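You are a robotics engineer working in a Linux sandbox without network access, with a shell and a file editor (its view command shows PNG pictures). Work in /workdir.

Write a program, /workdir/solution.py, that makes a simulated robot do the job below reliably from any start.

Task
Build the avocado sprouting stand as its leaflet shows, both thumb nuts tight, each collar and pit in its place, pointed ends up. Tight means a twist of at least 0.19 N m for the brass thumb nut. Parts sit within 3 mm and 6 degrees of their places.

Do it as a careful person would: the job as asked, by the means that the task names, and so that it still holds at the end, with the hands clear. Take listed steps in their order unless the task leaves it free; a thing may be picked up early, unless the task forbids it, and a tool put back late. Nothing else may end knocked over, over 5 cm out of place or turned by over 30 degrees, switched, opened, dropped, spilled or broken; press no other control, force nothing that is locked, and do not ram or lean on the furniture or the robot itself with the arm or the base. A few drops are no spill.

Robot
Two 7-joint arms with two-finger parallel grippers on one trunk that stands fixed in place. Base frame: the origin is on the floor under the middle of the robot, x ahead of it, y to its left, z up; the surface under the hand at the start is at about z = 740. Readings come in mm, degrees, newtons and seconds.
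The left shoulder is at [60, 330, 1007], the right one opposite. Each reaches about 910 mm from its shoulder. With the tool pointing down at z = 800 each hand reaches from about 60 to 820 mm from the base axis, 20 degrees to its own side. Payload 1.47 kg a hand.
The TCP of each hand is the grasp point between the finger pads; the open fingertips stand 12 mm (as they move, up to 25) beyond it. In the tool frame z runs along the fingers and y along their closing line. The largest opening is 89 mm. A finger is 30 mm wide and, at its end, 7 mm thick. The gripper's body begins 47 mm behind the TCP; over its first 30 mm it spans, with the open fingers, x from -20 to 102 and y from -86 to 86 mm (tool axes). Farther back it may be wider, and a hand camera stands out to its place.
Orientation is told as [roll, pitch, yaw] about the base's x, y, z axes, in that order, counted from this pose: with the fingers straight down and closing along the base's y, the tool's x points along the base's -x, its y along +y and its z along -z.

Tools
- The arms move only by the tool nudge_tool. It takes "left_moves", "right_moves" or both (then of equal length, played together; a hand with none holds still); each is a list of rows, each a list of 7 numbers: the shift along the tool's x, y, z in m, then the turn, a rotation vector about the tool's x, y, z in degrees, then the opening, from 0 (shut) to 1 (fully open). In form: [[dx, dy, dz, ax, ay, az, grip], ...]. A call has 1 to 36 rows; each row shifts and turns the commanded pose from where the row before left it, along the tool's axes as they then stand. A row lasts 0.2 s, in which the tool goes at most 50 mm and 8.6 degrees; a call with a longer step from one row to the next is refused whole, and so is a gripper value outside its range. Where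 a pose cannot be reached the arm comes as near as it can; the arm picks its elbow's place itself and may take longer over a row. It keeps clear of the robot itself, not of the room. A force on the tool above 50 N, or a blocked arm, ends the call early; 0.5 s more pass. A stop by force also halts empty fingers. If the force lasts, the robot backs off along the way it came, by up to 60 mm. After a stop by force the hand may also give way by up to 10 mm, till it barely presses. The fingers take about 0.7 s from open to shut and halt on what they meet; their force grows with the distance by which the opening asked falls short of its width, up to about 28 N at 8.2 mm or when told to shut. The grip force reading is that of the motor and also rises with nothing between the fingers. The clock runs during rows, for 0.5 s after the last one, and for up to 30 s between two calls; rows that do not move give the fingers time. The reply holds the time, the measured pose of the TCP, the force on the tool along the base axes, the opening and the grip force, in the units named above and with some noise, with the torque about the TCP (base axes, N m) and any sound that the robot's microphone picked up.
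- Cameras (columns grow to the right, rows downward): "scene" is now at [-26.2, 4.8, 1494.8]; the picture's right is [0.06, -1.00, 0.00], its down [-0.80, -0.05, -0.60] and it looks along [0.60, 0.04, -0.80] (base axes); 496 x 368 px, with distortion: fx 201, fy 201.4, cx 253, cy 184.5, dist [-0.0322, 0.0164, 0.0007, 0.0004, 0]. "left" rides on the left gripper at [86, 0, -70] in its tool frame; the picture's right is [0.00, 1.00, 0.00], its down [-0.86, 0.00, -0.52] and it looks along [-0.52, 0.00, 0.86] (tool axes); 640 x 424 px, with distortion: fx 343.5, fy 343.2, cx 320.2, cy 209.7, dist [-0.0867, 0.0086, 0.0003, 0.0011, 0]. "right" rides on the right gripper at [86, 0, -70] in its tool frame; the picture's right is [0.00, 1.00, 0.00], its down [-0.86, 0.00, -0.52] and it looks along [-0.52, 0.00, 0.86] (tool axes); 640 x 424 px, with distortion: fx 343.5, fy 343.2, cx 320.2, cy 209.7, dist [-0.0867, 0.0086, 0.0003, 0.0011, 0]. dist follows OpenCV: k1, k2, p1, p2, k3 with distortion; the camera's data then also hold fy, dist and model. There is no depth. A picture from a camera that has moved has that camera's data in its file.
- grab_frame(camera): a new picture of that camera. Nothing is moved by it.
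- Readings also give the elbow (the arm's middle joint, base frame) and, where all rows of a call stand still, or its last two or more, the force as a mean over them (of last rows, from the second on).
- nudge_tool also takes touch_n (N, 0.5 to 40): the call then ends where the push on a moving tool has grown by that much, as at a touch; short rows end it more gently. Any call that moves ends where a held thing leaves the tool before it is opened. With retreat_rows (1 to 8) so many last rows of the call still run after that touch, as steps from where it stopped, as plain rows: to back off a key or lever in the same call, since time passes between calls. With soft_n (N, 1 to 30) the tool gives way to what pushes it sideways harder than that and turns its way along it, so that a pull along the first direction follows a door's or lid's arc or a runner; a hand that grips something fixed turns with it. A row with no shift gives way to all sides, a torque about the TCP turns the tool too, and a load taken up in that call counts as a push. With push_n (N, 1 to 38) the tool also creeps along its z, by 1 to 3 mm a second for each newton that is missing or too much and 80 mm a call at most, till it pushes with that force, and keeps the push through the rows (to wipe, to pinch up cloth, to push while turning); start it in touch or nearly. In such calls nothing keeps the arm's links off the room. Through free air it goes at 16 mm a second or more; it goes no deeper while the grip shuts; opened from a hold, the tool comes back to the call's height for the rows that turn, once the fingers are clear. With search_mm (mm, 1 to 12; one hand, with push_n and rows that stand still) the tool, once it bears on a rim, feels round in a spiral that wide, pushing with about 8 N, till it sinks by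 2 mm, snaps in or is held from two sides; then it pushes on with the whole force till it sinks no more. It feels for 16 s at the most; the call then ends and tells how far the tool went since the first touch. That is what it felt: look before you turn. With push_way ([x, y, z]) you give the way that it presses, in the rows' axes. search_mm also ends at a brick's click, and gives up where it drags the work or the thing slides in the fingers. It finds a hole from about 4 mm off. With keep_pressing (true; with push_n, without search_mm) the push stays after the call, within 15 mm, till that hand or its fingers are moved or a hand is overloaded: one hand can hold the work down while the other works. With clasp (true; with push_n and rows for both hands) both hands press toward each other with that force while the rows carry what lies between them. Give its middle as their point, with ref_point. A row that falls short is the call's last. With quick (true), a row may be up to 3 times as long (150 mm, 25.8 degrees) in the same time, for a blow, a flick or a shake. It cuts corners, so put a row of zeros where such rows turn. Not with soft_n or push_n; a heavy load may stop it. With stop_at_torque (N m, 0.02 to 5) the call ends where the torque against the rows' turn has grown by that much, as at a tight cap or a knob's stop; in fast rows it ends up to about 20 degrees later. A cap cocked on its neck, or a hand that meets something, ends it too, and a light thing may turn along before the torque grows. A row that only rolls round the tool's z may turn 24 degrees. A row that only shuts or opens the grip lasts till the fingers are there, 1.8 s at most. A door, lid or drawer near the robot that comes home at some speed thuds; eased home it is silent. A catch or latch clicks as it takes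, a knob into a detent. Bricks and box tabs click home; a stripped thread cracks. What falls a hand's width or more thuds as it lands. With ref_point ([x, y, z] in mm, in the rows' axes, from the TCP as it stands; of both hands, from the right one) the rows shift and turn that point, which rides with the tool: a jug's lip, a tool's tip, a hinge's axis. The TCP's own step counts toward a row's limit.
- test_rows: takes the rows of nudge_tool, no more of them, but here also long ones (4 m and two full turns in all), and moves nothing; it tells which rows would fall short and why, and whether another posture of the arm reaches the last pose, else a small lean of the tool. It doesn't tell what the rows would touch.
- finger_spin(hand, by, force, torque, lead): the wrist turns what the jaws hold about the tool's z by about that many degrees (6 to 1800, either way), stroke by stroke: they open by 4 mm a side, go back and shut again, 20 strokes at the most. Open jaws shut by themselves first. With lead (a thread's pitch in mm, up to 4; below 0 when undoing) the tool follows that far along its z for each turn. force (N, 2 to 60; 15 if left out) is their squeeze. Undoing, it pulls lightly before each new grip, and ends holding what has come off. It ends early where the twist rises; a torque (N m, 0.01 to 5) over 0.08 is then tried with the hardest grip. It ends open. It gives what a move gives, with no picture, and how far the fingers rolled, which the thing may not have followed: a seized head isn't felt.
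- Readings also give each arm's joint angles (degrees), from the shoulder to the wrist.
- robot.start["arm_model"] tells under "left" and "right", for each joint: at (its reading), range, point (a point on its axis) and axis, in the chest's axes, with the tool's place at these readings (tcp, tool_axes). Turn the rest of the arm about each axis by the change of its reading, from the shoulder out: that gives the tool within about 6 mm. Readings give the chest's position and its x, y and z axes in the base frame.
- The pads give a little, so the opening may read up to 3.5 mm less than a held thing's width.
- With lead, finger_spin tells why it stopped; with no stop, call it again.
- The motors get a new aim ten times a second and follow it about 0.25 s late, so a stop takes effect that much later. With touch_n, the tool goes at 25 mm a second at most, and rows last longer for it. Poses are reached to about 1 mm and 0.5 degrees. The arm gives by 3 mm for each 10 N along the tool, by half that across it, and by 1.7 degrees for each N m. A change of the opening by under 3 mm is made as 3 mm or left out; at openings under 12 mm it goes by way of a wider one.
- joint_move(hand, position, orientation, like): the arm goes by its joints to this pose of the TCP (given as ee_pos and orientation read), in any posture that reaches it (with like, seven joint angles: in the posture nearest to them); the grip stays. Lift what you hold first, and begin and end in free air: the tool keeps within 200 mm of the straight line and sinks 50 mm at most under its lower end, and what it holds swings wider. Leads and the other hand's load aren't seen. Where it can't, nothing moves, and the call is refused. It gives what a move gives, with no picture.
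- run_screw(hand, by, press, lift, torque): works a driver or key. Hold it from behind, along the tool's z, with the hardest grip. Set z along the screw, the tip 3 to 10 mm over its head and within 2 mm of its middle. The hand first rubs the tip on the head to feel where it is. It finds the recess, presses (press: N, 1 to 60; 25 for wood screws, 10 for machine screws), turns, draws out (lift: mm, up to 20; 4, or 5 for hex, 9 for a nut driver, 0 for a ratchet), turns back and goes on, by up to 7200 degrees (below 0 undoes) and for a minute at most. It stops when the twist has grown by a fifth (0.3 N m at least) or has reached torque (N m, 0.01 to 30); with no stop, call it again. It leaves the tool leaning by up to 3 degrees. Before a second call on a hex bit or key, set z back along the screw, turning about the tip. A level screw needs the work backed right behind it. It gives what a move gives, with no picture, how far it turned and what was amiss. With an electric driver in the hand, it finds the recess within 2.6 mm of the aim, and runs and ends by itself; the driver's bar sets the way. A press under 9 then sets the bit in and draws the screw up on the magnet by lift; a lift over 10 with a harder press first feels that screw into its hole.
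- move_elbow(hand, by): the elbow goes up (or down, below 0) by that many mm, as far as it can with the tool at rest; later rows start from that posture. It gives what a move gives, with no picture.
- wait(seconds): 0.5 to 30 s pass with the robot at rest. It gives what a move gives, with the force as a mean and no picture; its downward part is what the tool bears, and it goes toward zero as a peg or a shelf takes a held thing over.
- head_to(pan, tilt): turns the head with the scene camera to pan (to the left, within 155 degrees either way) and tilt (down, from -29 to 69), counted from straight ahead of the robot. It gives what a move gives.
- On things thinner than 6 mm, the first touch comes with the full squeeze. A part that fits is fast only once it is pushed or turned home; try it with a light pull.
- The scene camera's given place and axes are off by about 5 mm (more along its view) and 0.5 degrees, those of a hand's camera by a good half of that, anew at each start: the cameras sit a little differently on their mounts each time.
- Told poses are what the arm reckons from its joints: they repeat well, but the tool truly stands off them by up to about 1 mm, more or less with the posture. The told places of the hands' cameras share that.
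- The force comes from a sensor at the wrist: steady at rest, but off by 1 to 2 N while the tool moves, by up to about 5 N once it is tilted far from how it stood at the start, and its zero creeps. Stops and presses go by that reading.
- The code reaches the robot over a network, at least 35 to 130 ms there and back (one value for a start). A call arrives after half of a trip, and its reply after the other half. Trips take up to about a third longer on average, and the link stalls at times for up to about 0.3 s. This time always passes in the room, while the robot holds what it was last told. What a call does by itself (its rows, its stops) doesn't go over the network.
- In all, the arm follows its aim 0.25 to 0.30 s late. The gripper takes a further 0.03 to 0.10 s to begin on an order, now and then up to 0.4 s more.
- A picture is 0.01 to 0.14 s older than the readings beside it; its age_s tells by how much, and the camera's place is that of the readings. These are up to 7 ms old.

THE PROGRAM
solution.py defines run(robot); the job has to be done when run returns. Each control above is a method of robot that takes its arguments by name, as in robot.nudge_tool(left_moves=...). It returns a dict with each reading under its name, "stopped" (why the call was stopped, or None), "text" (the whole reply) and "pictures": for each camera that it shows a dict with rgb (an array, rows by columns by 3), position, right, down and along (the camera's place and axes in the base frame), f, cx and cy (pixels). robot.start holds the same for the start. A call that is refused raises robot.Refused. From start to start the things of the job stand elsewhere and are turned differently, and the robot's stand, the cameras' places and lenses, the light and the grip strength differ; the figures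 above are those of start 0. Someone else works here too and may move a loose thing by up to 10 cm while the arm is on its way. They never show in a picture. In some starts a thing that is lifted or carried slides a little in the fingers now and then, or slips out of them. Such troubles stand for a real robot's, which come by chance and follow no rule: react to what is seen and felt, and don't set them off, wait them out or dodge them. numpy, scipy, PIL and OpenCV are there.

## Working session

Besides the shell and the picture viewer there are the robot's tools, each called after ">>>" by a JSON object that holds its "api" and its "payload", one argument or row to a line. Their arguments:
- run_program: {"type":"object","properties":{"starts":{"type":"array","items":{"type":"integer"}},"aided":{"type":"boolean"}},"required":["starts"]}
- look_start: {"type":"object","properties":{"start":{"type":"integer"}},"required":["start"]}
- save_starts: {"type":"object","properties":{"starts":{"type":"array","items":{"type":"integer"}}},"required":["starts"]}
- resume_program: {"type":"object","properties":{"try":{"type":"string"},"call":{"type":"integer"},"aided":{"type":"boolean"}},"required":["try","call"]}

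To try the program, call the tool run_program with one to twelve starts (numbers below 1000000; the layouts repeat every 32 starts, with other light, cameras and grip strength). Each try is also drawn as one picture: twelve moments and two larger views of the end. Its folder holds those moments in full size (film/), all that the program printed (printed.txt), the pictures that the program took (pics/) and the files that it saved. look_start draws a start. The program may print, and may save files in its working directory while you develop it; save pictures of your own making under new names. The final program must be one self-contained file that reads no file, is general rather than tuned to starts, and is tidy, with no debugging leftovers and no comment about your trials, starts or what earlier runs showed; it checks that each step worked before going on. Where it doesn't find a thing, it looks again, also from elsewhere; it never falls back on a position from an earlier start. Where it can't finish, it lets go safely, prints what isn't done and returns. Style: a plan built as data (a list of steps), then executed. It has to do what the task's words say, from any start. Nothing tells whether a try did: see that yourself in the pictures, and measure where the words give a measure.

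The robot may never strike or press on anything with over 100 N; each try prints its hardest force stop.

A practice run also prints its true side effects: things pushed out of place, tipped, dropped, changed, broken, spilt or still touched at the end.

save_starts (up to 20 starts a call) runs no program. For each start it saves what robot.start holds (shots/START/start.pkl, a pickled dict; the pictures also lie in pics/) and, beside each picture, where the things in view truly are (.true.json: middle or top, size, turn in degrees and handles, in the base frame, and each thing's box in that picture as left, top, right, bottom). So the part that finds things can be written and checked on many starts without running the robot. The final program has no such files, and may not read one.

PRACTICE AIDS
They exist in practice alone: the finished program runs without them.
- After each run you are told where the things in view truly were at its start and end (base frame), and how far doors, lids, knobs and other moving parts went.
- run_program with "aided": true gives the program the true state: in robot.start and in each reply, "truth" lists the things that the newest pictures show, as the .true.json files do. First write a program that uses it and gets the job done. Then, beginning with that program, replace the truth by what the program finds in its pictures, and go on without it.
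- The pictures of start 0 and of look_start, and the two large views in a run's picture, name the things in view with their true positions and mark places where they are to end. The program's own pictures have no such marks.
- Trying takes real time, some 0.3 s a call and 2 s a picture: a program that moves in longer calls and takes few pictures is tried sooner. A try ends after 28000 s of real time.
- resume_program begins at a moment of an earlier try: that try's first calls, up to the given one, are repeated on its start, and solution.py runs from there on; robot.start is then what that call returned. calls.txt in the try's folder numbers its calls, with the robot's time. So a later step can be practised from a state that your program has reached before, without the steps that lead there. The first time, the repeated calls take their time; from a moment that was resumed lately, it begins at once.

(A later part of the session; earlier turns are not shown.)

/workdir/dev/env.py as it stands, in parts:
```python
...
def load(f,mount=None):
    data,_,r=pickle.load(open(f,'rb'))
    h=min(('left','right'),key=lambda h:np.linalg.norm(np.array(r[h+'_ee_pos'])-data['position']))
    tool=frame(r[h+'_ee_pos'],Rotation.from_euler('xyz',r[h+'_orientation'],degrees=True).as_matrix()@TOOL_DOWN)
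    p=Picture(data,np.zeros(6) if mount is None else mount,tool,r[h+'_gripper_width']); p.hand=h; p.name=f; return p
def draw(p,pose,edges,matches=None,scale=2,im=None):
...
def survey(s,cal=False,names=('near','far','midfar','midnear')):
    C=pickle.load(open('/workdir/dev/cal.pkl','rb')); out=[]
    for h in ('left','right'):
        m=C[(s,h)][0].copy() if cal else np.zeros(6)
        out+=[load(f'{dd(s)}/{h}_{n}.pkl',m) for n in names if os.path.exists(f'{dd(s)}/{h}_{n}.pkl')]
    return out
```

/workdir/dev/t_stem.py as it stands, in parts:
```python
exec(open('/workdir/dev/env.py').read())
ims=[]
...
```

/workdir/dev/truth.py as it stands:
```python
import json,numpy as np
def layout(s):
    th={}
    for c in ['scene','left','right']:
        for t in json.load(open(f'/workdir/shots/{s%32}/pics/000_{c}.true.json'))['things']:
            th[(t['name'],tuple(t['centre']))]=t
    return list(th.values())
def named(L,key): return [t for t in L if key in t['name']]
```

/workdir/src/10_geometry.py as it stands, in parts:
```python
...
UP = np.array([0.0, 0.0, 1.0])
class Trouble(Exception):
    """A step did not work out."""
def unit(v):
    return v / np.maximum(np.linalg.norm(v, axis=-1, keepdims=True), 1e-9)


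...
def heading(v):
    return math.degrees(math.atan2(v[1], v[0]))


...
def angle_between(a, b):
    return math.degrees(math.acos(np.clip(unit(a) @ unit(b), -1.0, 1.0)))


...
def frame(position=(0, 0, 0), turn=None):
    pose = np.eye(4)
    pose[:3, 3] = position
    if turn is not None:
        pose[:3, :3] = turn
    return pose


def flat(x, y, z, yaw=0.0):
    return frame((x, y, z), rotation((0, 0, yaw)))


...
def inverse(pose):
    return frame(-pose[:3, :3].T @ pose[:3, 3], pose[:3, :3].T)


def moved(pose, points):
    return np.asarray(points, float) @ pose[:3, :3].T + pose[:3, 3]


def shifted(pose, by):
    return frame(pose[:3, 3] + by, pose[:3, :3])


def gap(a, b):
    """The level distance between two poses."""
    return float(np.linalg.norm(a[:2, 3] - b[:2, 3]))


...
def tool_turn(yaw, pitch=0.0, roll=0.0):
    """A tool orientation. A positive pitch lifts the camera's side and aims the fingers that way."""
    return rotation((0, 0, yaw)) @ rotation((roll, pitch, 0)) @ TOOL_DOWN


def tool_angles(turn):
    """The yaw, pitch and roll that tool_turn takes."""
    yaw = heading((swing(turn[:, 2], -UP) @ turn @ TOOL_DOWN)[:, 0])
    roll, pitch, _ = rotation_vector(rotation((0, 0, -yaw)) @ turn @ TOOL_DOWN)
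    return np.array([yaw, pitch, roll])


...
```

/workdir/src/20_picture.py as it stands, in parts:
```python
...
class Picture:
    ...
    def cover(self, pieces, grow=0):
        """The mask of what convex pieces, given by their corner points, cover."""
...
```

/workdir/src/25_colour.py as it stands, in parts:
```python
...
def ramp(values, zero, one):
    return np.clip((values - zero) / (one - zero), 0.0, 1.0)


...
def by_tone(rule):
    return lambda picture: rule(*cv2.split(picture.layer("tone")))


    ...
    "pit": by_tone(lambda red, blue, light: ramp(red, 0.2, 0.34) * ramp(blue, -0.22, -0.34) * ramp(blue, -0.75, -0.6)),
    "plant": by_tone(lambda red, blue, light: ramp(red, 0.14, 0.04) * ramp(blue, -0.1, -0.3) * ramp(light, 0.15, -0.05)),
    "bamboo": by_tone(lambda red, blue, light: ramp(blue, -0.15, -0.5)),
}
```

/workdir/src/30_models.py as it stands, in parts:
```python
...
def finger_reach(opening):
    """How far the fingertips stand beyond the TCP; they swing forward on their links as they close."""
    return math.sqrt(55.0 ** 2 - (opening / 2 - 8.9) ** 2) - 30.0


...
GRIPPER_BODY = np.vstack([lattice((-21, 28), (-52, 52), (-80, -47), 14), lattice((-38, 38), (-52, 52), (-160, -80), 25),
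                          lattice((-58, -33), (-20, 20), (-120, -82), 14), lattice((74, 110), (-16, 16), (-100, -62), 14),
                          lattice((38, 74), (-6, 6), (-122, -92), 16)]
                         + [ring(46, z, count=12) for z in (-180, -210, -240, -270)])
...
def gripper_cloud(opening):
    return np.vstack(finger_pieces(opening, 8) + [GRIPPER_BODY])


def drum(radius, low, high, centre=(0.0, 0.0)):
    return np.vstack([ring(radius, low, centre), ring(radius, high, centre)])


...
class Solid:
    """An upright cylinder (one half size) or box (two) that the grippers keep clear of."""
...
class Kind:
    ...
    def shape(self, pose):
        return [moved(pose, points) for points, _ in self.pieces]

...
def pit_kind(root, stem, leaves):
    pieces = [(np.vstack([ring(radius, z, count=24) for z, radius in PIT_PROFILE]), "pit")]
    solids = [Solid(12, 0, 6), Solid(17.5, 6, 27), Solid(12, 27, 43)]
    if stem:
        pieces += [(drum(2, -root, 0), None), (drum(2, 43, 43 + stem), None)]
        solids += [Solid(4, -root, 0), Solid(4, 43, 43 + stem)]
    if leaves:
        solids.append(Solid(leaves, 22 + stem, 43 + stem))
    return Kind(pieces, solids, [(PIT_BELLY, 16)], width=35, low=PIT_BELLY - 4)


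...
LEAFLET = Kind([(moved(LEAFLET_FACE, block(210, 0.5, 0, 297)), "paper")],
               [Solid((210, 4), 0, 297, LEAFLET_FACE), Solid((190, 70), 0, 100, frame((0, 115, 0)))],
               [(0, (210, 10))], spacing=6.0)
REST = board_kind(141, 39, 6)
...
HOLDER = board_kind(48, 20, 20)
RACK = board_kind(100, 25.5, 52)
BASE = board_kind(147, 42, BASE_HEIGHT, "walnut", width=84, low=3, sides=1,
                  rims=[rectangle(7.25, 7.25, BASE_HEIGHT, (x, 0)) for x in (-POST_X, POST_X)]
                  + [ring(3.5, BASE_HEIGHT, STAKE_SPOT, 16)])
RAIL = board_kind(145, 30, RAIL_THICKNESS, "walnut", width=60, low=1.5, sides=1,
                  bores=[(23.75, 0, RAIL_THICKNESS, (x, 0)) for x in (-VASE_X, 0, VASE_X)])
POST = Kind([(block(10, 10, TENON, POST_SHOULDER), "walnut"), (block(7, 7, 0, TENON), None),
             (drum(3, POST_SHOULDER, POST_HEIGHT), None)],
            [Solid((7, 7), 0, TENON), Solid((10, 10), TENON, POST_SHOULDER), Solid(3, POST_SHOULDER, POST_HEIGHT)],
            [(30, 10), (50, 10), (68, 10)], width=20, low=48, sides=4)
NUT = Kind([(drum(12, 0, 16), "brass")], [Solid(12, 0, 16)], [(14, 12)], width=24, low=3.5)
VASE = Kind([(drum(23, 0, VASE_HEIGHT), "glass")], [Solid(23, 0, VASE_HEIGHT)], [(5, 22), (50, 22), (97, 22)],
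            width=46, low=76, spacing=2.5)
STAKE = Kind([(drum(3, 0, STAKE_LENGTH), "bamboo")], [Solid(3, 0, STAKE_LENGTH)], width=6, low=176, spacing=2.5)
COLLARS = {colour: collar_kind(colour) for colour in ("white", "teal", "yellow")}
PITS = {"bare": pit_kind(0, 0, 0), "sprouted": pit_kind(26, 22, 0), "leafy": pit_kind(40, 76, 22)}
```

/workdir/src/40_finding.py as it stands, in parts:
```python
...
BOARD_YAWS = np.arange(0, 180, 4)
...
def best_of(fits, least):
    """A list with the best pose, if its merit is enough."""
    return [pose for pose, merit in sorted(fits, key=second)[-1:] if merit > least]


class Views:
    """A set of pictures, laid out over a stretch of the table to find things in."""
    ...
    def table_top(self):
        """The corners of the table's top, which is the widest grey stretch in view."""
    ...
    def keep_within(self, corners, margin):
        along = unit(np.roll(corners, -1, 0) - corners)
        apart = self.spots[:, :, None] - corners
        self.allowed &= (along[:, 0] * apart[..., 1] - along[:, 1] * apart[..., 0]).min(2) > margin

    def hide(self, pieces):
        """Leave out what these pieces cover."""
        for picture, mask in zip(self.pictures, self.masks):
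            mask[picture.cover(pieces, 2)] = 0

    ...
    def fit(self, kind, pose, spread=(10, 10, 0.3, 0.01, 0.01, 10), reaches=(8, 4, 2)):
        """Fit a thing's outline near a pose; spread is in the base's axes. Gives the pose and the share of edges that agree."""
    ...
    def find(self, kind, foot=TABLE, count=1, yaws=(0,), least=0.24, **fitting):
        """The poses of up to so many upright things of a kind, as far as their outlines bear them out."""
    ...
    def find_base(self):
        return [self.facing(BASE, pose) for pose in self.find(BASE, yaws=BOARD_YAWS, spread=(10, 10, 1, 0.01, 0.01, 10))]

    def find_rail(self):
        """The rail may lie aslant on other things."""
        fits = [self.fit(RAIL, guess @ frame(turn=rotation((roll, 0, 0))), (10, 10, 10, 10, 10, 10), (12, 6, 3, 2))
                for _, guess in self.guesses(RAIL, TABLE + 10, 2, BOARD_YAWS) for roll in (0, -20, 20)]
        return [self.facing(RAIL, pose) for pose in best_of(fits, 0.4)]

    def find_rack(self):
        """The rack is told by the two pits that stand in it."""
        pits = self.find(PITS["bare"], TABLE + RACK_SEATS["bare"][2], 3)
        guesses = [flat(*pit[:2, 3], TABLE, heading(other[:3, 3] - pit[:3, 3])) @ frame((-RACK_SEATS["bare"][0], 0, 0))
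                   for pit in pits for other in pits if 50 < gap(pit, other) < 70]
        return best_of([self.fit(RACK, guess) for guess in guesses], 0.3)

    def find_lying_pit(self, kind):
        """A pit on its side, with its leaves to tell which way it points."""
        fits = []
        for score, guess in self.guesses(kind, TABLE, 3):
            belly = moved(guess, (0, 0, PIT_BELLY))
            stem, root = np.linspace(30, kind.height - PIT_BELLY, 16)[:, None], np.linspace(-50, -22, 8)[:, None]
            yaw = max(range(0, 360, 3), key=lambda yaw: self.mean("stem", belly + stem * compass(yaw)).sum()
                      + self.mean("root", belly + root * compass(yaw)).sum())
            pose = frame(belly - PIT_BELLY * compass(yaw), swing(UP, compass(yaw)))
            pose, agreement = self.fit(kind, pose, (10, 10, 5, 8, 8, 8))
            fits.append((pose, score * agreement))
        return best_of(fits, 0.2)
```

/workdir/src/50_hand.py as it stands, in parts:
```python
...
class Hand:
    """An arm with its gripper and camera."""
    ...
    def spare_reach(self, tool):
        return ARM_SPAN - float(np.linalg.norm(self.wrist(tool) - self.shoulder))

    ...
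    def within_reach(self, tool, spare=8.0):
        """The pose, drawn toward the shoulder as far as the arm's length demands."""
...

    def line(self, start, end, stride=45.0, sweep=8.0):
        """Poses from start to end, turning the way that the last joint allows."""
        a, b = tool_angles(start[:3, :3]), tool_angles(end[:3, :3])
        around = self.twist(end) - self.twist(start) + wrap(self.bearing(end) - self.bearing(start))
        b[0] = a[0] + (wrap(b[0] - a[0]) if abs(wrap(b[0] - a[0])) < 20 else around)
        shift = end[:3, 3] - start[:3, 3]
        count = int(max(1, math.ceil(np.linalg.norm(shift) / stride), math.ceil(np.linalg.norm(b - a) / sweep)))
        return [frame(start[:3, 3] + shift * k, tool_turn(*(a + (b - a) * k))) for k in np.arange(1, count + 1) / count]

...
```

View /workdir/pics/m.png

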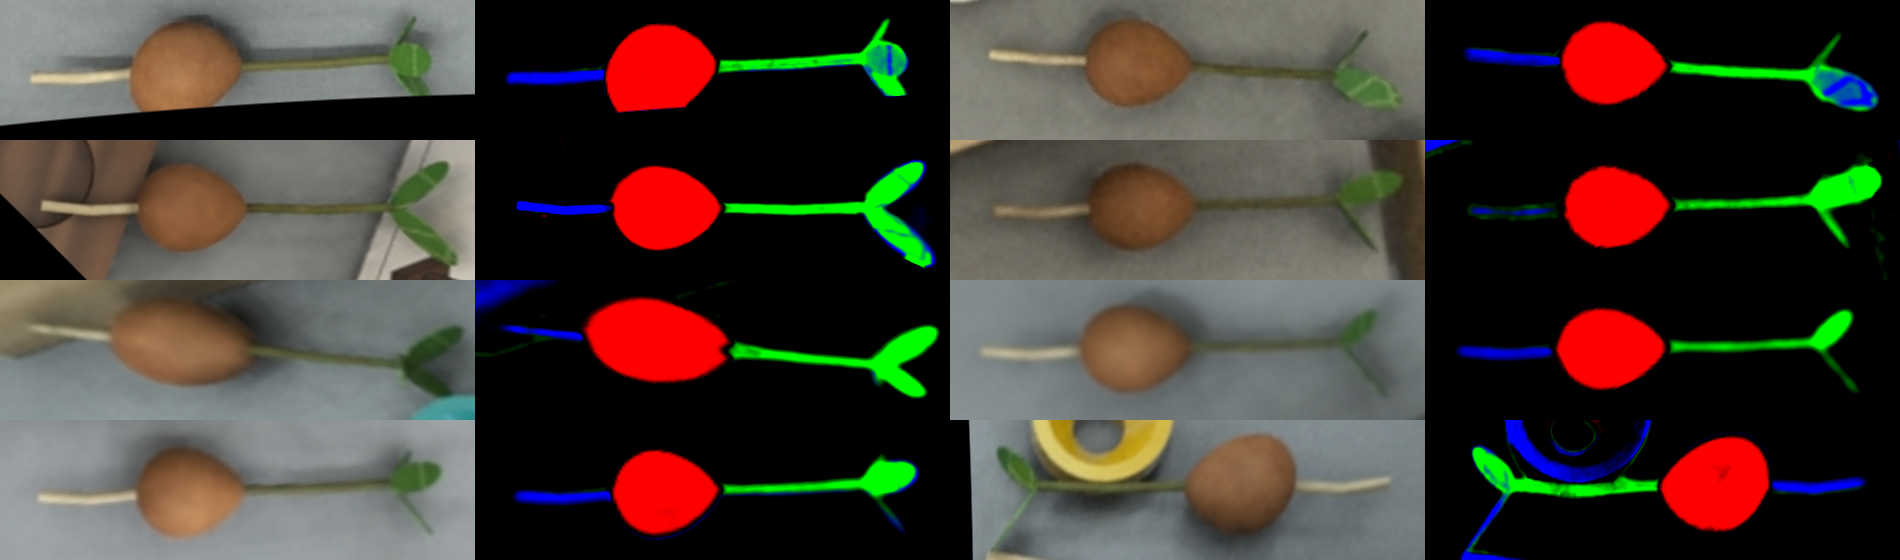

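```bash
cd /workdir
python - <<'E'
s=open('src/25_colour.py').read()
a=s.index('    "plant":'); b=s.index('    "bamboo":')
s=s[:a]+'''    "stem": by_tone(lambda red, blue, light: ramp(red, 0.12, 0.04) * ramp(blue, -0.08, -0.3) * ramp(light, 0.1, -0.15)),
    "root": by_tone(lambda red, blue, light: ramp(blue, -0.06, -0.16) * ramp(light, -0.4, -0.1) * ramp(red, 0.2, 0.14)),
'''+s[b:]
open('src/25_colour.py','w').write(s)
s=open('src/30_models.py').read()
s=s.replace('''        pieces += [(drum(2, -root, 0), None), (drum(2, 43, 43 + stem), None)]''','''        pieces += [(drum(2, -root, 0), "root"), (drum(1.8, 43, 43 + stem), "stem")]''')
s=s.replace("solids.append(Solid(leaves, 22 + stem, 43 + stem))","solids.append(Solid(leaves, 43 + stem, 63 + stem))").replace("pit_kind(40, 76, 22)","pit_kind(39, 58, 23)")
open('src/30_models.py','w').write(s)
s=open('src/40_finding.py').read()
s=s.replace("np.linspace(30, kind.height - PIT_BELLY, 16)","np.linspace(30, kind.height - PIT_BELLY + 10, 16)")
open('src/40_finding.py','w').write(s)
E
cat > src/60_scene.py <<'E'
# ---------------------------------------------------------------- what stands where


class Thing:
    """Something on the table; a part has a goal in the base's frame once it is built in."""

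    def __init__(self, kind, pose):
        self.kind, self.pose = kind, pose
        self.goal = None


class Scene:
    def __init__(self):
        self.things = []
        self.base = None
        self.table = None

    def add(self, kind, pose):
        self.things.append(Thing(kind, pose))
        return self.things[-1]

    def loose(self, kind):
        return [thing for thing in self.things if thing.kind is kind and thing.goal is None]

    def set_base(self, pose):
        """Take a new measure of the base; all that is built in goes with it."""
        change = pose @ inverse(self.base.pose)
        for thing in self.things:
            if thing is self.base or thing.goal is not None:
                thing.pose = change @ thing.pose

    def distances(self, points, without=None, within=40.0):
        """How far the points keep from each thing that is near them."""
        low, high = points.min(0), points.max(0)
        result = {}
        for thing in self.things:
            for solid in thing.kind.solids if thing is not without else ():
                middle = moved(thing.pose, solid.seat[:3, 3])
                if np.linalg.norm(middle - np.clip(middle, low, high)) < solid.radius + within:
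                    result[thing] = min(result.get(thing, within), solid.distance(points, thing.pose))
        return result

    def clearance(self, points, without=None):
        return min([points[:, 2].min() - TABLE, 40.0, *self.distances(points, without).values()])

    def views(self, pictures, subject=None, around=None, reach=150):
        """The pictures with all else left out that may stand in front of the subject."""
        if around is None:
            views = Views(pictures)
        else:
            views = Views(pictures, *[(middle - reach, middle + reach) for middle in around[:2]])
        for picture, mask in zip(views.pictures, views.masks):
            for thing in self.things if subject is not None else ():
                if thing is not subject and self.in_front(thing, subject, picture.eye):
                    mask[picture.cover(thing.kind.shape(thing.pose), 2)] = 0
        return views

    @staticmethod
    def in_front(thing, subject, eye):
        points = moved(subject.pose, subject.kind.cloud[::3])
        steps = np.arange(12, 300, 6.0)[:, None, None]
        sight = (points + steps * unit(eye - points)).reshape(-1, 3)
        return any(solid.distance(sight, thing.pose) < 2 for solid in thing.kind.solids)

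    def take_stock(self, pictures):
        """Find all that is not built in yet. What is not seen again is kept as it was known."""
        views = Views(pictures)
        views.keep_within(self.table, -15)
        for thing in self.things:
            if thing.goal is not None or thing.kind in (BASE, LEAFLET):
                views.hide(thing.kind.shape(thing.pose))

        def note(kind, count, search):
            count -= sum(thing.kind is kind and thing.goal is not None for thing in self.things)
            known = self.loose(kind)
            for pose in search(count) if count else ():
                nearest = min(known, key=lambda thing: gap(thing.pose, pose), default=None)
                if nearest and (gap(nearest.pose, pose) < 20 or len(self.loose(kind)) >= count):
                    known.remove(nearest)
                    nearest.pose = pose
                else:
                    self.add(kind, pose)
                views.hide(kind.shape(pose))

        def in_rack(kind, seat):
            return best_of([views.fit(kind, rack.pose @ frame(RACK_SEATS[seat])) for rack in self.loose(RACK)], 0.3)

        note(RAIL, 1, lambda count: views.find_rail())
        note(POST, 2, lambda count: views.find(POST, TABLE + HOLDER_FLOOR, count))
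        posts = [post.pose for post in self.loose(POST)]
        if len(posts) == 2 and gap(*posts) < 65 and not self.loose(HOLDER):
            self.add(HOLDER, flat(*(posts[0] + posts[1])[:2, 3] / 2, TABLE, heading(posts[1][:3, 3] - posts[0][:3, 3])))
        if not self.loose(RACK):
            for pose in views.find_rack():
                self.add(RACK, pose)
        for name in ("bare", "sprouted"):
            note(PITS[name], 1, lambda count: in_rack(PITS[name], name))
        note(STAKE, 1, lambda count: in_rack(STAKE, "stake"))
        for rack in self.loose(RACK):
            views.hide(RACK.shape(rack.pose))
        note(PITS["leafy"], 1, lambda count: views.find_lying_pit(PITS["leafy"]))
        for kind in COLLARS.values():
            note(kind, 1, lambda count: views.find(kind))
        note(NUT, 2, lambda count: views.find(NUT, count=count))
        note(REST, 1, lambda count: views.find(REST, yaws=BOARD_YAWS))
        note(VASE, 3, lambda count: views.find(VASE, count=count))
E
cat > src/70_planning.py <<'E'
# ---------------------------------------------------------------- planning


def grip_on(kind, pitch, along=0.0):
    """The tool's pose in a part's frame when it holds the part with this pitch."""
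    slant = math.radians(pitch)
    aside = -np.clip(pitch / 4, -7, 7) if kind.height < 30 else 0.0
    height = kind.low + 10 * math.cos(slant) + (15 - abs(aside)) * abs(math.sin(slant))
    if kind.layer == "pit":
        height = min(height, PIT_BELLY + 12)
    turn = tool_turn(0, pitch)
    return frame((along, 0, height) - turn @ (aside, 0, finger_reach(kind.width) - 10), turn)


class Stance:
    """One way for a hand to be at a part: the tool's pose, how wide the fingers are and which way they leave."""

    def __init__(self, cost, turn, tool, opening, way):
        self.cost, self.turn, self.tool, self.opening, self.way = cost, turn, tool, opening, way

    def backed(self, distance):
        return shifted(self.tool, distance * self.way)


class Transfer:
    """How one hand takes a part up and sets it down."""

    def __init__(self, hand, grip, pick, place):
        self.hand, self.grip, self.pick, self.place = hand, grip, pick, place
        self.cost = pick.cost + place.cost


class Planner:
    def __init__(self, scene, hands):
        self.scene, self.hands = scene, hands

    def rise(self, part, pose):
        """How far a part has to go up from a pose to be free."""
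        cloud = moved(pose, part.kind.cloud)
        return next((z for z in range(10, 130, 4) if self.scene.clearance(cloud + z * UP, part) > 8), 130)

    def crowding(self, part, pose, tool, opening, way):
        """What it costs to bring the gripper this way to this pose."""
        cloud = moved(tool, gripper_cloud(round(opening)))
        nearest = {}
        for back in (0, 12, 30, 60):
            points = cloud + back * way
            found = {**self.scene.distances(points, part, 12.0), None: 3 * (points[:, 2].min() - TABLE - 1)}
            body = points[-len(GRIPPER_BODY):]
            found[part] = min(solid.distance(body, pose) for solid in part.kind.solids)
            if part.kind is PITS["leafy"]:
                found[part] = min(found[part], part.kind.solids[-1].distance(points, pose))
            if min(found.values()) < 0.5:
                return math.inf
            for thing, distance in found.items():
                nearest[thing] = min(distance, nearest.get(thing, 12.0))
        return sum((12 - distance) ** 2 / 10 + 20 / distance for distance in nearest.values() if distance < 12)

    def stance(self, hand, part, pose, grip, turns, rise):
        """The best stance among these turns about the part's axis, or None."""
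        options = []
        for turn in turns:
            tool = pose @ flat(0, 0, 0, turn) @ grip
            slant, twist = angle_between(tool[:3, 2], -UP), abs(hand.twist(tool))
            spare = min(hand.spare_reach(tool), hand.spare_reach(shifted(tool, rise * UP)))
            if slant < 62 and twist < (150 if slant < 25 else 110) and spare > 4:
                options.append(((slant / 12) ** 2 + (twist / 60) ** 2 + 60 / spare, turn, tool))
        best = None
        for effort, turn, tool in sorted(options, key=lambda option: option[0]):
            if best and best.cost < effort:
                break
            for room in (22, 12):
                for way in (UP, -tool[:3, 2])[:1 + (tool[2, 2] > -0.99)]:
                    cost = effort + 60 / room + self.crowding(part, pose, tool, part.kind.width + room, way)
                    if cost < (best.cost if best else math.inf):
                        best = Stance(cost, turn, tool, part.kind.width + room, way)
        return best

    def grips(self, kind):
        """The grips on a kind of part, each with the turns about its axis in which it may be used."""
        if kind is RAIL:
            return [(flat(0, 0, 0, turn) @ grip_on(kind, pitch, along), (0,))
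                    for along in (0, 20, -20, 39, -39) for pitch in (0, 15, -15) for turn in (0, 180)]
        pitches = (0, 10, -10, 20, -20, 30, -30, 40, -40)
        if kind is PITS["leafy"]:
            pitches = (40, 50, 60, 70, 80, -40, -50, -60, -70, -80)
        return [(grip_on(kind, pitch), range(0, 360, 90 if kind.sides else 10)) for pitch in pitches]

    def transfer(self, part, goal, hands=None, upright_tool=False):
        """The best way to take a part from where it is to a goal with one hand, or None."""
        rises = self.rise(part, part.pose), self.rise(part, goal)
        best = None
        for grip, turns in self.grips(part.kind)[:1 if upright_tool else None]:
            for hand in hands or self.hands:
                place = self.stance(hand, part, goal, grip, turns, rises[1])
                if place and (not best or place.cost < best.cost):
                    pick = self.stance(hand, part, part.pose, grip, turns, rises[0])
                    if pick:
                        pick.cost += abs(grip[0, 3]) / 4 * (part.kind is RAIL)
                        best = min(filter(None, (best, Transfer(hand, grip, pick, place))), key=lambda plan: plan.cost)
        return best

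    def route(self, hand, goal):
        """Poses that take a hand, with what it holds, to a goal over all that is in the way."""
        cloud = gripper_cloud(round(max(hand.asked, hand.opening)))
        if hand.part:
            cloud = np.vstack([cloud, moved(hand.hold, hand.part.kind.cloud)])

        def clearance(pose):
            return self.scene.clearance(moved(pose, cloud), hand.part)

        start = hand.aim
        ends = [min(20.0, clearance(pose) - 1) for pose in (start, goal)]
        best = None
        for height in np.arange(max(start[2, 3], goal[2, 3]), 1200, 25):
            above = [hand.within_reach(shifted(pose, (height - pose[2, 3]) * UP)) for pose in (start, goal)]
            for retreat in (0, 120):
                middle = hand.line(*above, count=2)[0]
                middle = shifted(middle, (-retreat, 0, 0))
                corners = [start, above[0], hand.clear_of_shoulder(middle), above[1], goal]
                legs = [hand.line(a, b, 15.0) for a, b in zip(corners, corners[1:])]
                slack = math.inf
                for leg, need in zip(legs, (ends[0], 20.0, 20.0, ends[1])):
                    for pose in leg:
                        slack = min(slack, clearance(pose) - need)
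                        if best and slack <= best[0]:
                            break
                if not best or slack > best[0]:
                    best = slack, corners
                if slack >= 0:
                    return hand.through(corners)
        if best[0] < -12:
            raise Trouble("there is no free way for the hand")
        return hand.through(best[1])
E
python - <<'E'
s=open('/workdir/src/50_hand.py').read()
s=s.replace('''    def line(self, start, end, stride=45.0, sweep=8.0):''','''    def clear_of_shoulder(self, tool):
        outward = (tool[:3, 3] - WRIST_BACK * tool[:3, 2] - self.shoulder) * (1, 1, 0)
        return shifted(tool, max(0.0, 240 - np.linalg.norm(outward)) * unit(outward))

    def through(self, corners):
        return [pose for a, b in zip(corners, corners[1:]) if np.abs(a - b).max() > 1e-3 for pose in self.line(a, b)] or corners[-1:]

    def line(self, start, end, stride=45.0, count=None):''')
s=s.replace("count = int(max(1, math.ceil(np.linalg.norm(shift) / stride), math.ceil(np.linalg.norm(b - a) / sweep)))","count = count or math.ceil(max(1, np.linalg.norm(shift) / stride, np.linalg.norm(b - a) / 8))")
open('/workdir/src/50_hand.py','w').write(s)
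E
cat > dev/t_plan.py <<'E'
exec(open('/workdir/dev/env.py').read())
NAME={id(v):k for k,v in list(globals().items()) if isinstance(v,Kind)}; NAME.update({id(v):k for d in (COLLARS,PITS) for k,v in d.items()})
class L0:
    reply={f'{h}_{k}':v for h,sg in(('left',1),('right',-1)) for k,v in (('ee_pos',[412,330*sg,1046]),('orientation',[0,31,180]),('gripper_width',88.8))}
GOALS=[(POST,(-POST_X,0,6)),(POST,(POST_X,0,6)),(RAIL,(0,0,RAIL_Z)),(NUT,(-POST_X,0,RAIL_TOP)),(NUT,(POST_X,0,RAIL_TOP))]+[(VASE,(x,0,VASE_Z)) for x in(-78,0,78)]+[(k,(x,0,COLLAR_Z)) for k,x in zip(COLLARS.values(),(-78,0,78))]+[(k,(x,0,PIT_Z)) for k,x in zip(PITS.values(),(-78,0,78))]+[(STAKE,(*STAKE_SPOT,STAKE_Z))]
for s in map(int,sys.argv[1:]):
    P=survey(s,True); V=Views(P); S=Scene(); S.table=V.table_top(); V.keep_within(S.table,-15)
    S.add(LEAFLET,V.find(LEAFLET,yaws=np.arange(-110,-69,2),spread=(30,30,.3,.01,.01,10),reaches=(24,12,6,3),least=.05)[0])
    S.base=S.add(BASE,V.find_base()[0]); S.take_stock(P)
    print(s,[NAME[id(t.kind)] for t in S.things])
    H=[Hand(L0,'left',1),Hand(L0,'right',-1)]; PL=Planner(S,H)
    for k,g in GOALS:
        t0=time.time(); goal=S.base.pose@frame(g)
        plans=[(PL.transfer(p,goal,upright_tool=k is NUT),p) for p in S.loose(k)]
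        ok=sorted([x for x in plans if x[0]],key=lambda x:x[0].cost)
        if not plans: print('  ',NAME[id(k)],'missing'); S.add(k,goal).goal=g; continue
        pl,p=ok[0] if ok else plans[0]
        if pl:
            f=lambda st:'%s tw%.0f sp%.0f op%.0f c%.0f'%(tool_angles(st.tool[:3,:3]).round(),pl.hand.twist(st.tool),pl.hand.spare_reach(st.tool),st.opening,st.cost)
            t1=time.time(); h=pl.hand; h.aim=shifted(pl.pick.tool,PL.rise(p,p.pose)*UP); h.part=p; h.hold=inverse(pl.grip); h.asked=k.width; L0.reply[h.name+'_gripper_width']=k.width
            try: r=PL.route(h,shifted(pl.place.tool,PL.rise(p,goal)*UP)); r='n%d top%.0f'%(len(r),max(q[2,3] for q in r))
            except Trouble as e: r=e
            h.part=None
            print('  ',NAME[id(k)],h.name,f(pl.pick),'->',f(pl.place),r,'%.1f+%.1fs'%(t1-t0,time.time()-t1))
        else: print('  ',NAME[id(k)],'NO PLAN',p.pose[:3,3].round(),'%.1fs'%(time.time()-t0))
        p.pose=goal; p.goal=g
E
python dev/t_plan.py 34 41
```

```text
34 ['LEAFLET', 'BASE', 'RAIL', 'POST', 'POST', 'HOLDER', 'RACK', 'bare', 'sprouted', 'STAKE', 'leafy', 'white', 'teal', 'yellow', 'NUT', 'NUT', 'REST', 'VASE', 'VASE', 'VASE']
   POST left [78.  0. -0.] tw-84 sp244 op42 c5 -> [-179.    0.   -0.] tw20 sp98 op42 c3 n16 top871 1.7+0.1s
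   POST right [-102.   10.    0.] tw29 sp31 op42 c6 -> [-179.   10.   -0.] tw-19 sp144 op42 c4 n12 top874 0.7+0.2s
   RAIL left [122.   4.  -5.] tw-10 sp200 op82 c3 -> [91. -0. -0.] tw-59 sp40 op82 c5 n10 top898 0.9+0.1s
   NUT left [171.  -0.  -0.] tw1 sp442 op46 c3 -> [161.  -0.  -0.] tw0 sp93 op46 c9 n12 top893 0.8+0.1s
   NUT NO PLAN [591. 221. 741.] 0.3s
   VASE left [151.  -0.   0.] tw1 sp319 op68 c3 -> [91. -0. -0.] tw-65 sp73 op68 c5 n12 top966 13.4+0.1s
   VASE left [172.  10.  -0.] tw-4 sp224 op68 c4 -> [91. 10. -0.] tw-63 sp60 op68 c6 n18 top993 10.2+0.2s
   VASE left [173.  10.  -0.] tw-3 sp38 op68 c5 -> [131.  10.  -0.] tw-15 sp39 op68 c8 n16 top993 5.0+0.2s
   white right [162.  10.   0.] tw-14 sp339 op78 c4 -> [-149.   10.   -0.] tw-4 sp47 op78 c5 n17 top923 5.3+0.2s
   teal right [177.  -0.  -0.] tw-5 sp219 op78 c3 -> [-129.    0.   -0.] tw22 sp43 op78 c4 n13 top920 7.4+0.2s
   yellow right [127.  -0.  -0.] tw-68 sp16 op68 c27 -> [-129.    0.   -0.] tw28 sp75 op78 c4 n19 top920 7.3+0.2s
   bare right [-137.   10.    0.] tw42 sp90 op57 c5 -> [-149.   10.   -0.] tw-4 sp46 op57 c10 n14 top946 7.3+0.2s
   sprouted right [112.  10.  -0.] tw-70 sp81 op57 c9 -> [-149.   10.   -0.] tw2 sp85 op57 c9 n18 top970 10.1+0.2s
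   leafy right [-124.  -32.   -5.] tw39 sp164 op57 c22 -> [-159.   60.   -0.] tw-3 sp271 op57 c46 n20 top983 5.0+0.2s
   STAKE right [173.  10.   0.] tw-2 sp84 op28 c4 -> [-119.   10.   -0.] tw38 sp62 op28 c18 n19 top1192 1.1+0.7s
41 ['LEAFLET', 'BASE', 'RAIL', 'POST', 'POST', 'HOLDER', 'RACK', 'bare', 'sprouted', 'STAKE', 'leafy', 'white', 'teal', 'yellow', 'NUT', 'NUT', 'REST', 'VASE', 'VASE', 'VASE']
   POST left [109.  -0.  -0.] tw-60 sp283 op42 c4 -> [-180.   -0.    0.] tw15 sp115 op42 c3 n12 top870 1.5+0.1s
   POST left [-164.   10.   -0.] tw24 sp352 op42 c4 -> [-180.   10.    0.] tw38 sp38 op42 c6 n12 top873 0.7+0.1s
   RAIL right [165.   4. -13.] tw-53 sp304 op82 c5 -> [-90.  -0.  -0.] tw58 sp27 op82 c6 n18 top897 1.4+0.1s
   NUT left [147.   0.  -0.] tw-26 sp219 op46 c3 -> [160.  -0.   0.] tw-5 sp109 op46 c9 n8 top892 0.9+0.1s
   NUT NO PLAN [721. 354. 740.] 0.3s
   VASE left [172.   0.  -0.] tw3 sp388 op68 c3 -> [90.  0.  0.] tw-70 sp94 op68 c5 n16 top964 15.4+0.1s
   VASE left [175.   0.  -0.] tw1 sp103 op68 c3 -> [90.  0.  0.] tw-64 sp63 op68 c5 n18 top989 13.3+0.3s
   VASE left [161.  10.  -0.] tw5 sp25 op68 c6 -> [90. 10.  0.] tw-61 sp49 op68 c6 n16 top992 7.0+0.2s
   white right [-174.   10.    0.] tw1 sp343 op78 c4 -> [-140.   10.   -0.] tw3 sp21 op78 c7 n15 top922 5.3+0.1s
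   teal right [-155.   20.    0.] tw9 sp224 op78 c16 -> [-130.   20.   -0.] tw20 sp102 op78 c6 n10 top923 9.8+0.2s
   yellow right [-128.    0.   -0.] tw2 sp232 op78 c3 -> [-130.   -0.   -0.] tw24 sp59 op78 c4 n13 top919 7.1+0.2s
   bare right [-119.   10.   -0.] tw57 sp55 op57 c5 -> [-140.   10.   -0.] tw3 sp20 op57 c12 n14 top945 6.8+0.2s
   sprouted right [124.  10.   0.] tw-62 sp57 op57 c8 -> [-150.   10.    0.] tw-2 sp64 op57 c9 n16 top969 9.9+0.2s
   leafy NO PLAN [ 702. -273.  762.] 5.3s
   STAKE right [-178.   10.   -0.] tw3 sp56 op28 c5 -> [-120.   10.   -0.] tw33 sp46 op28 c21 n16 top1166 1.3+0.7s
```

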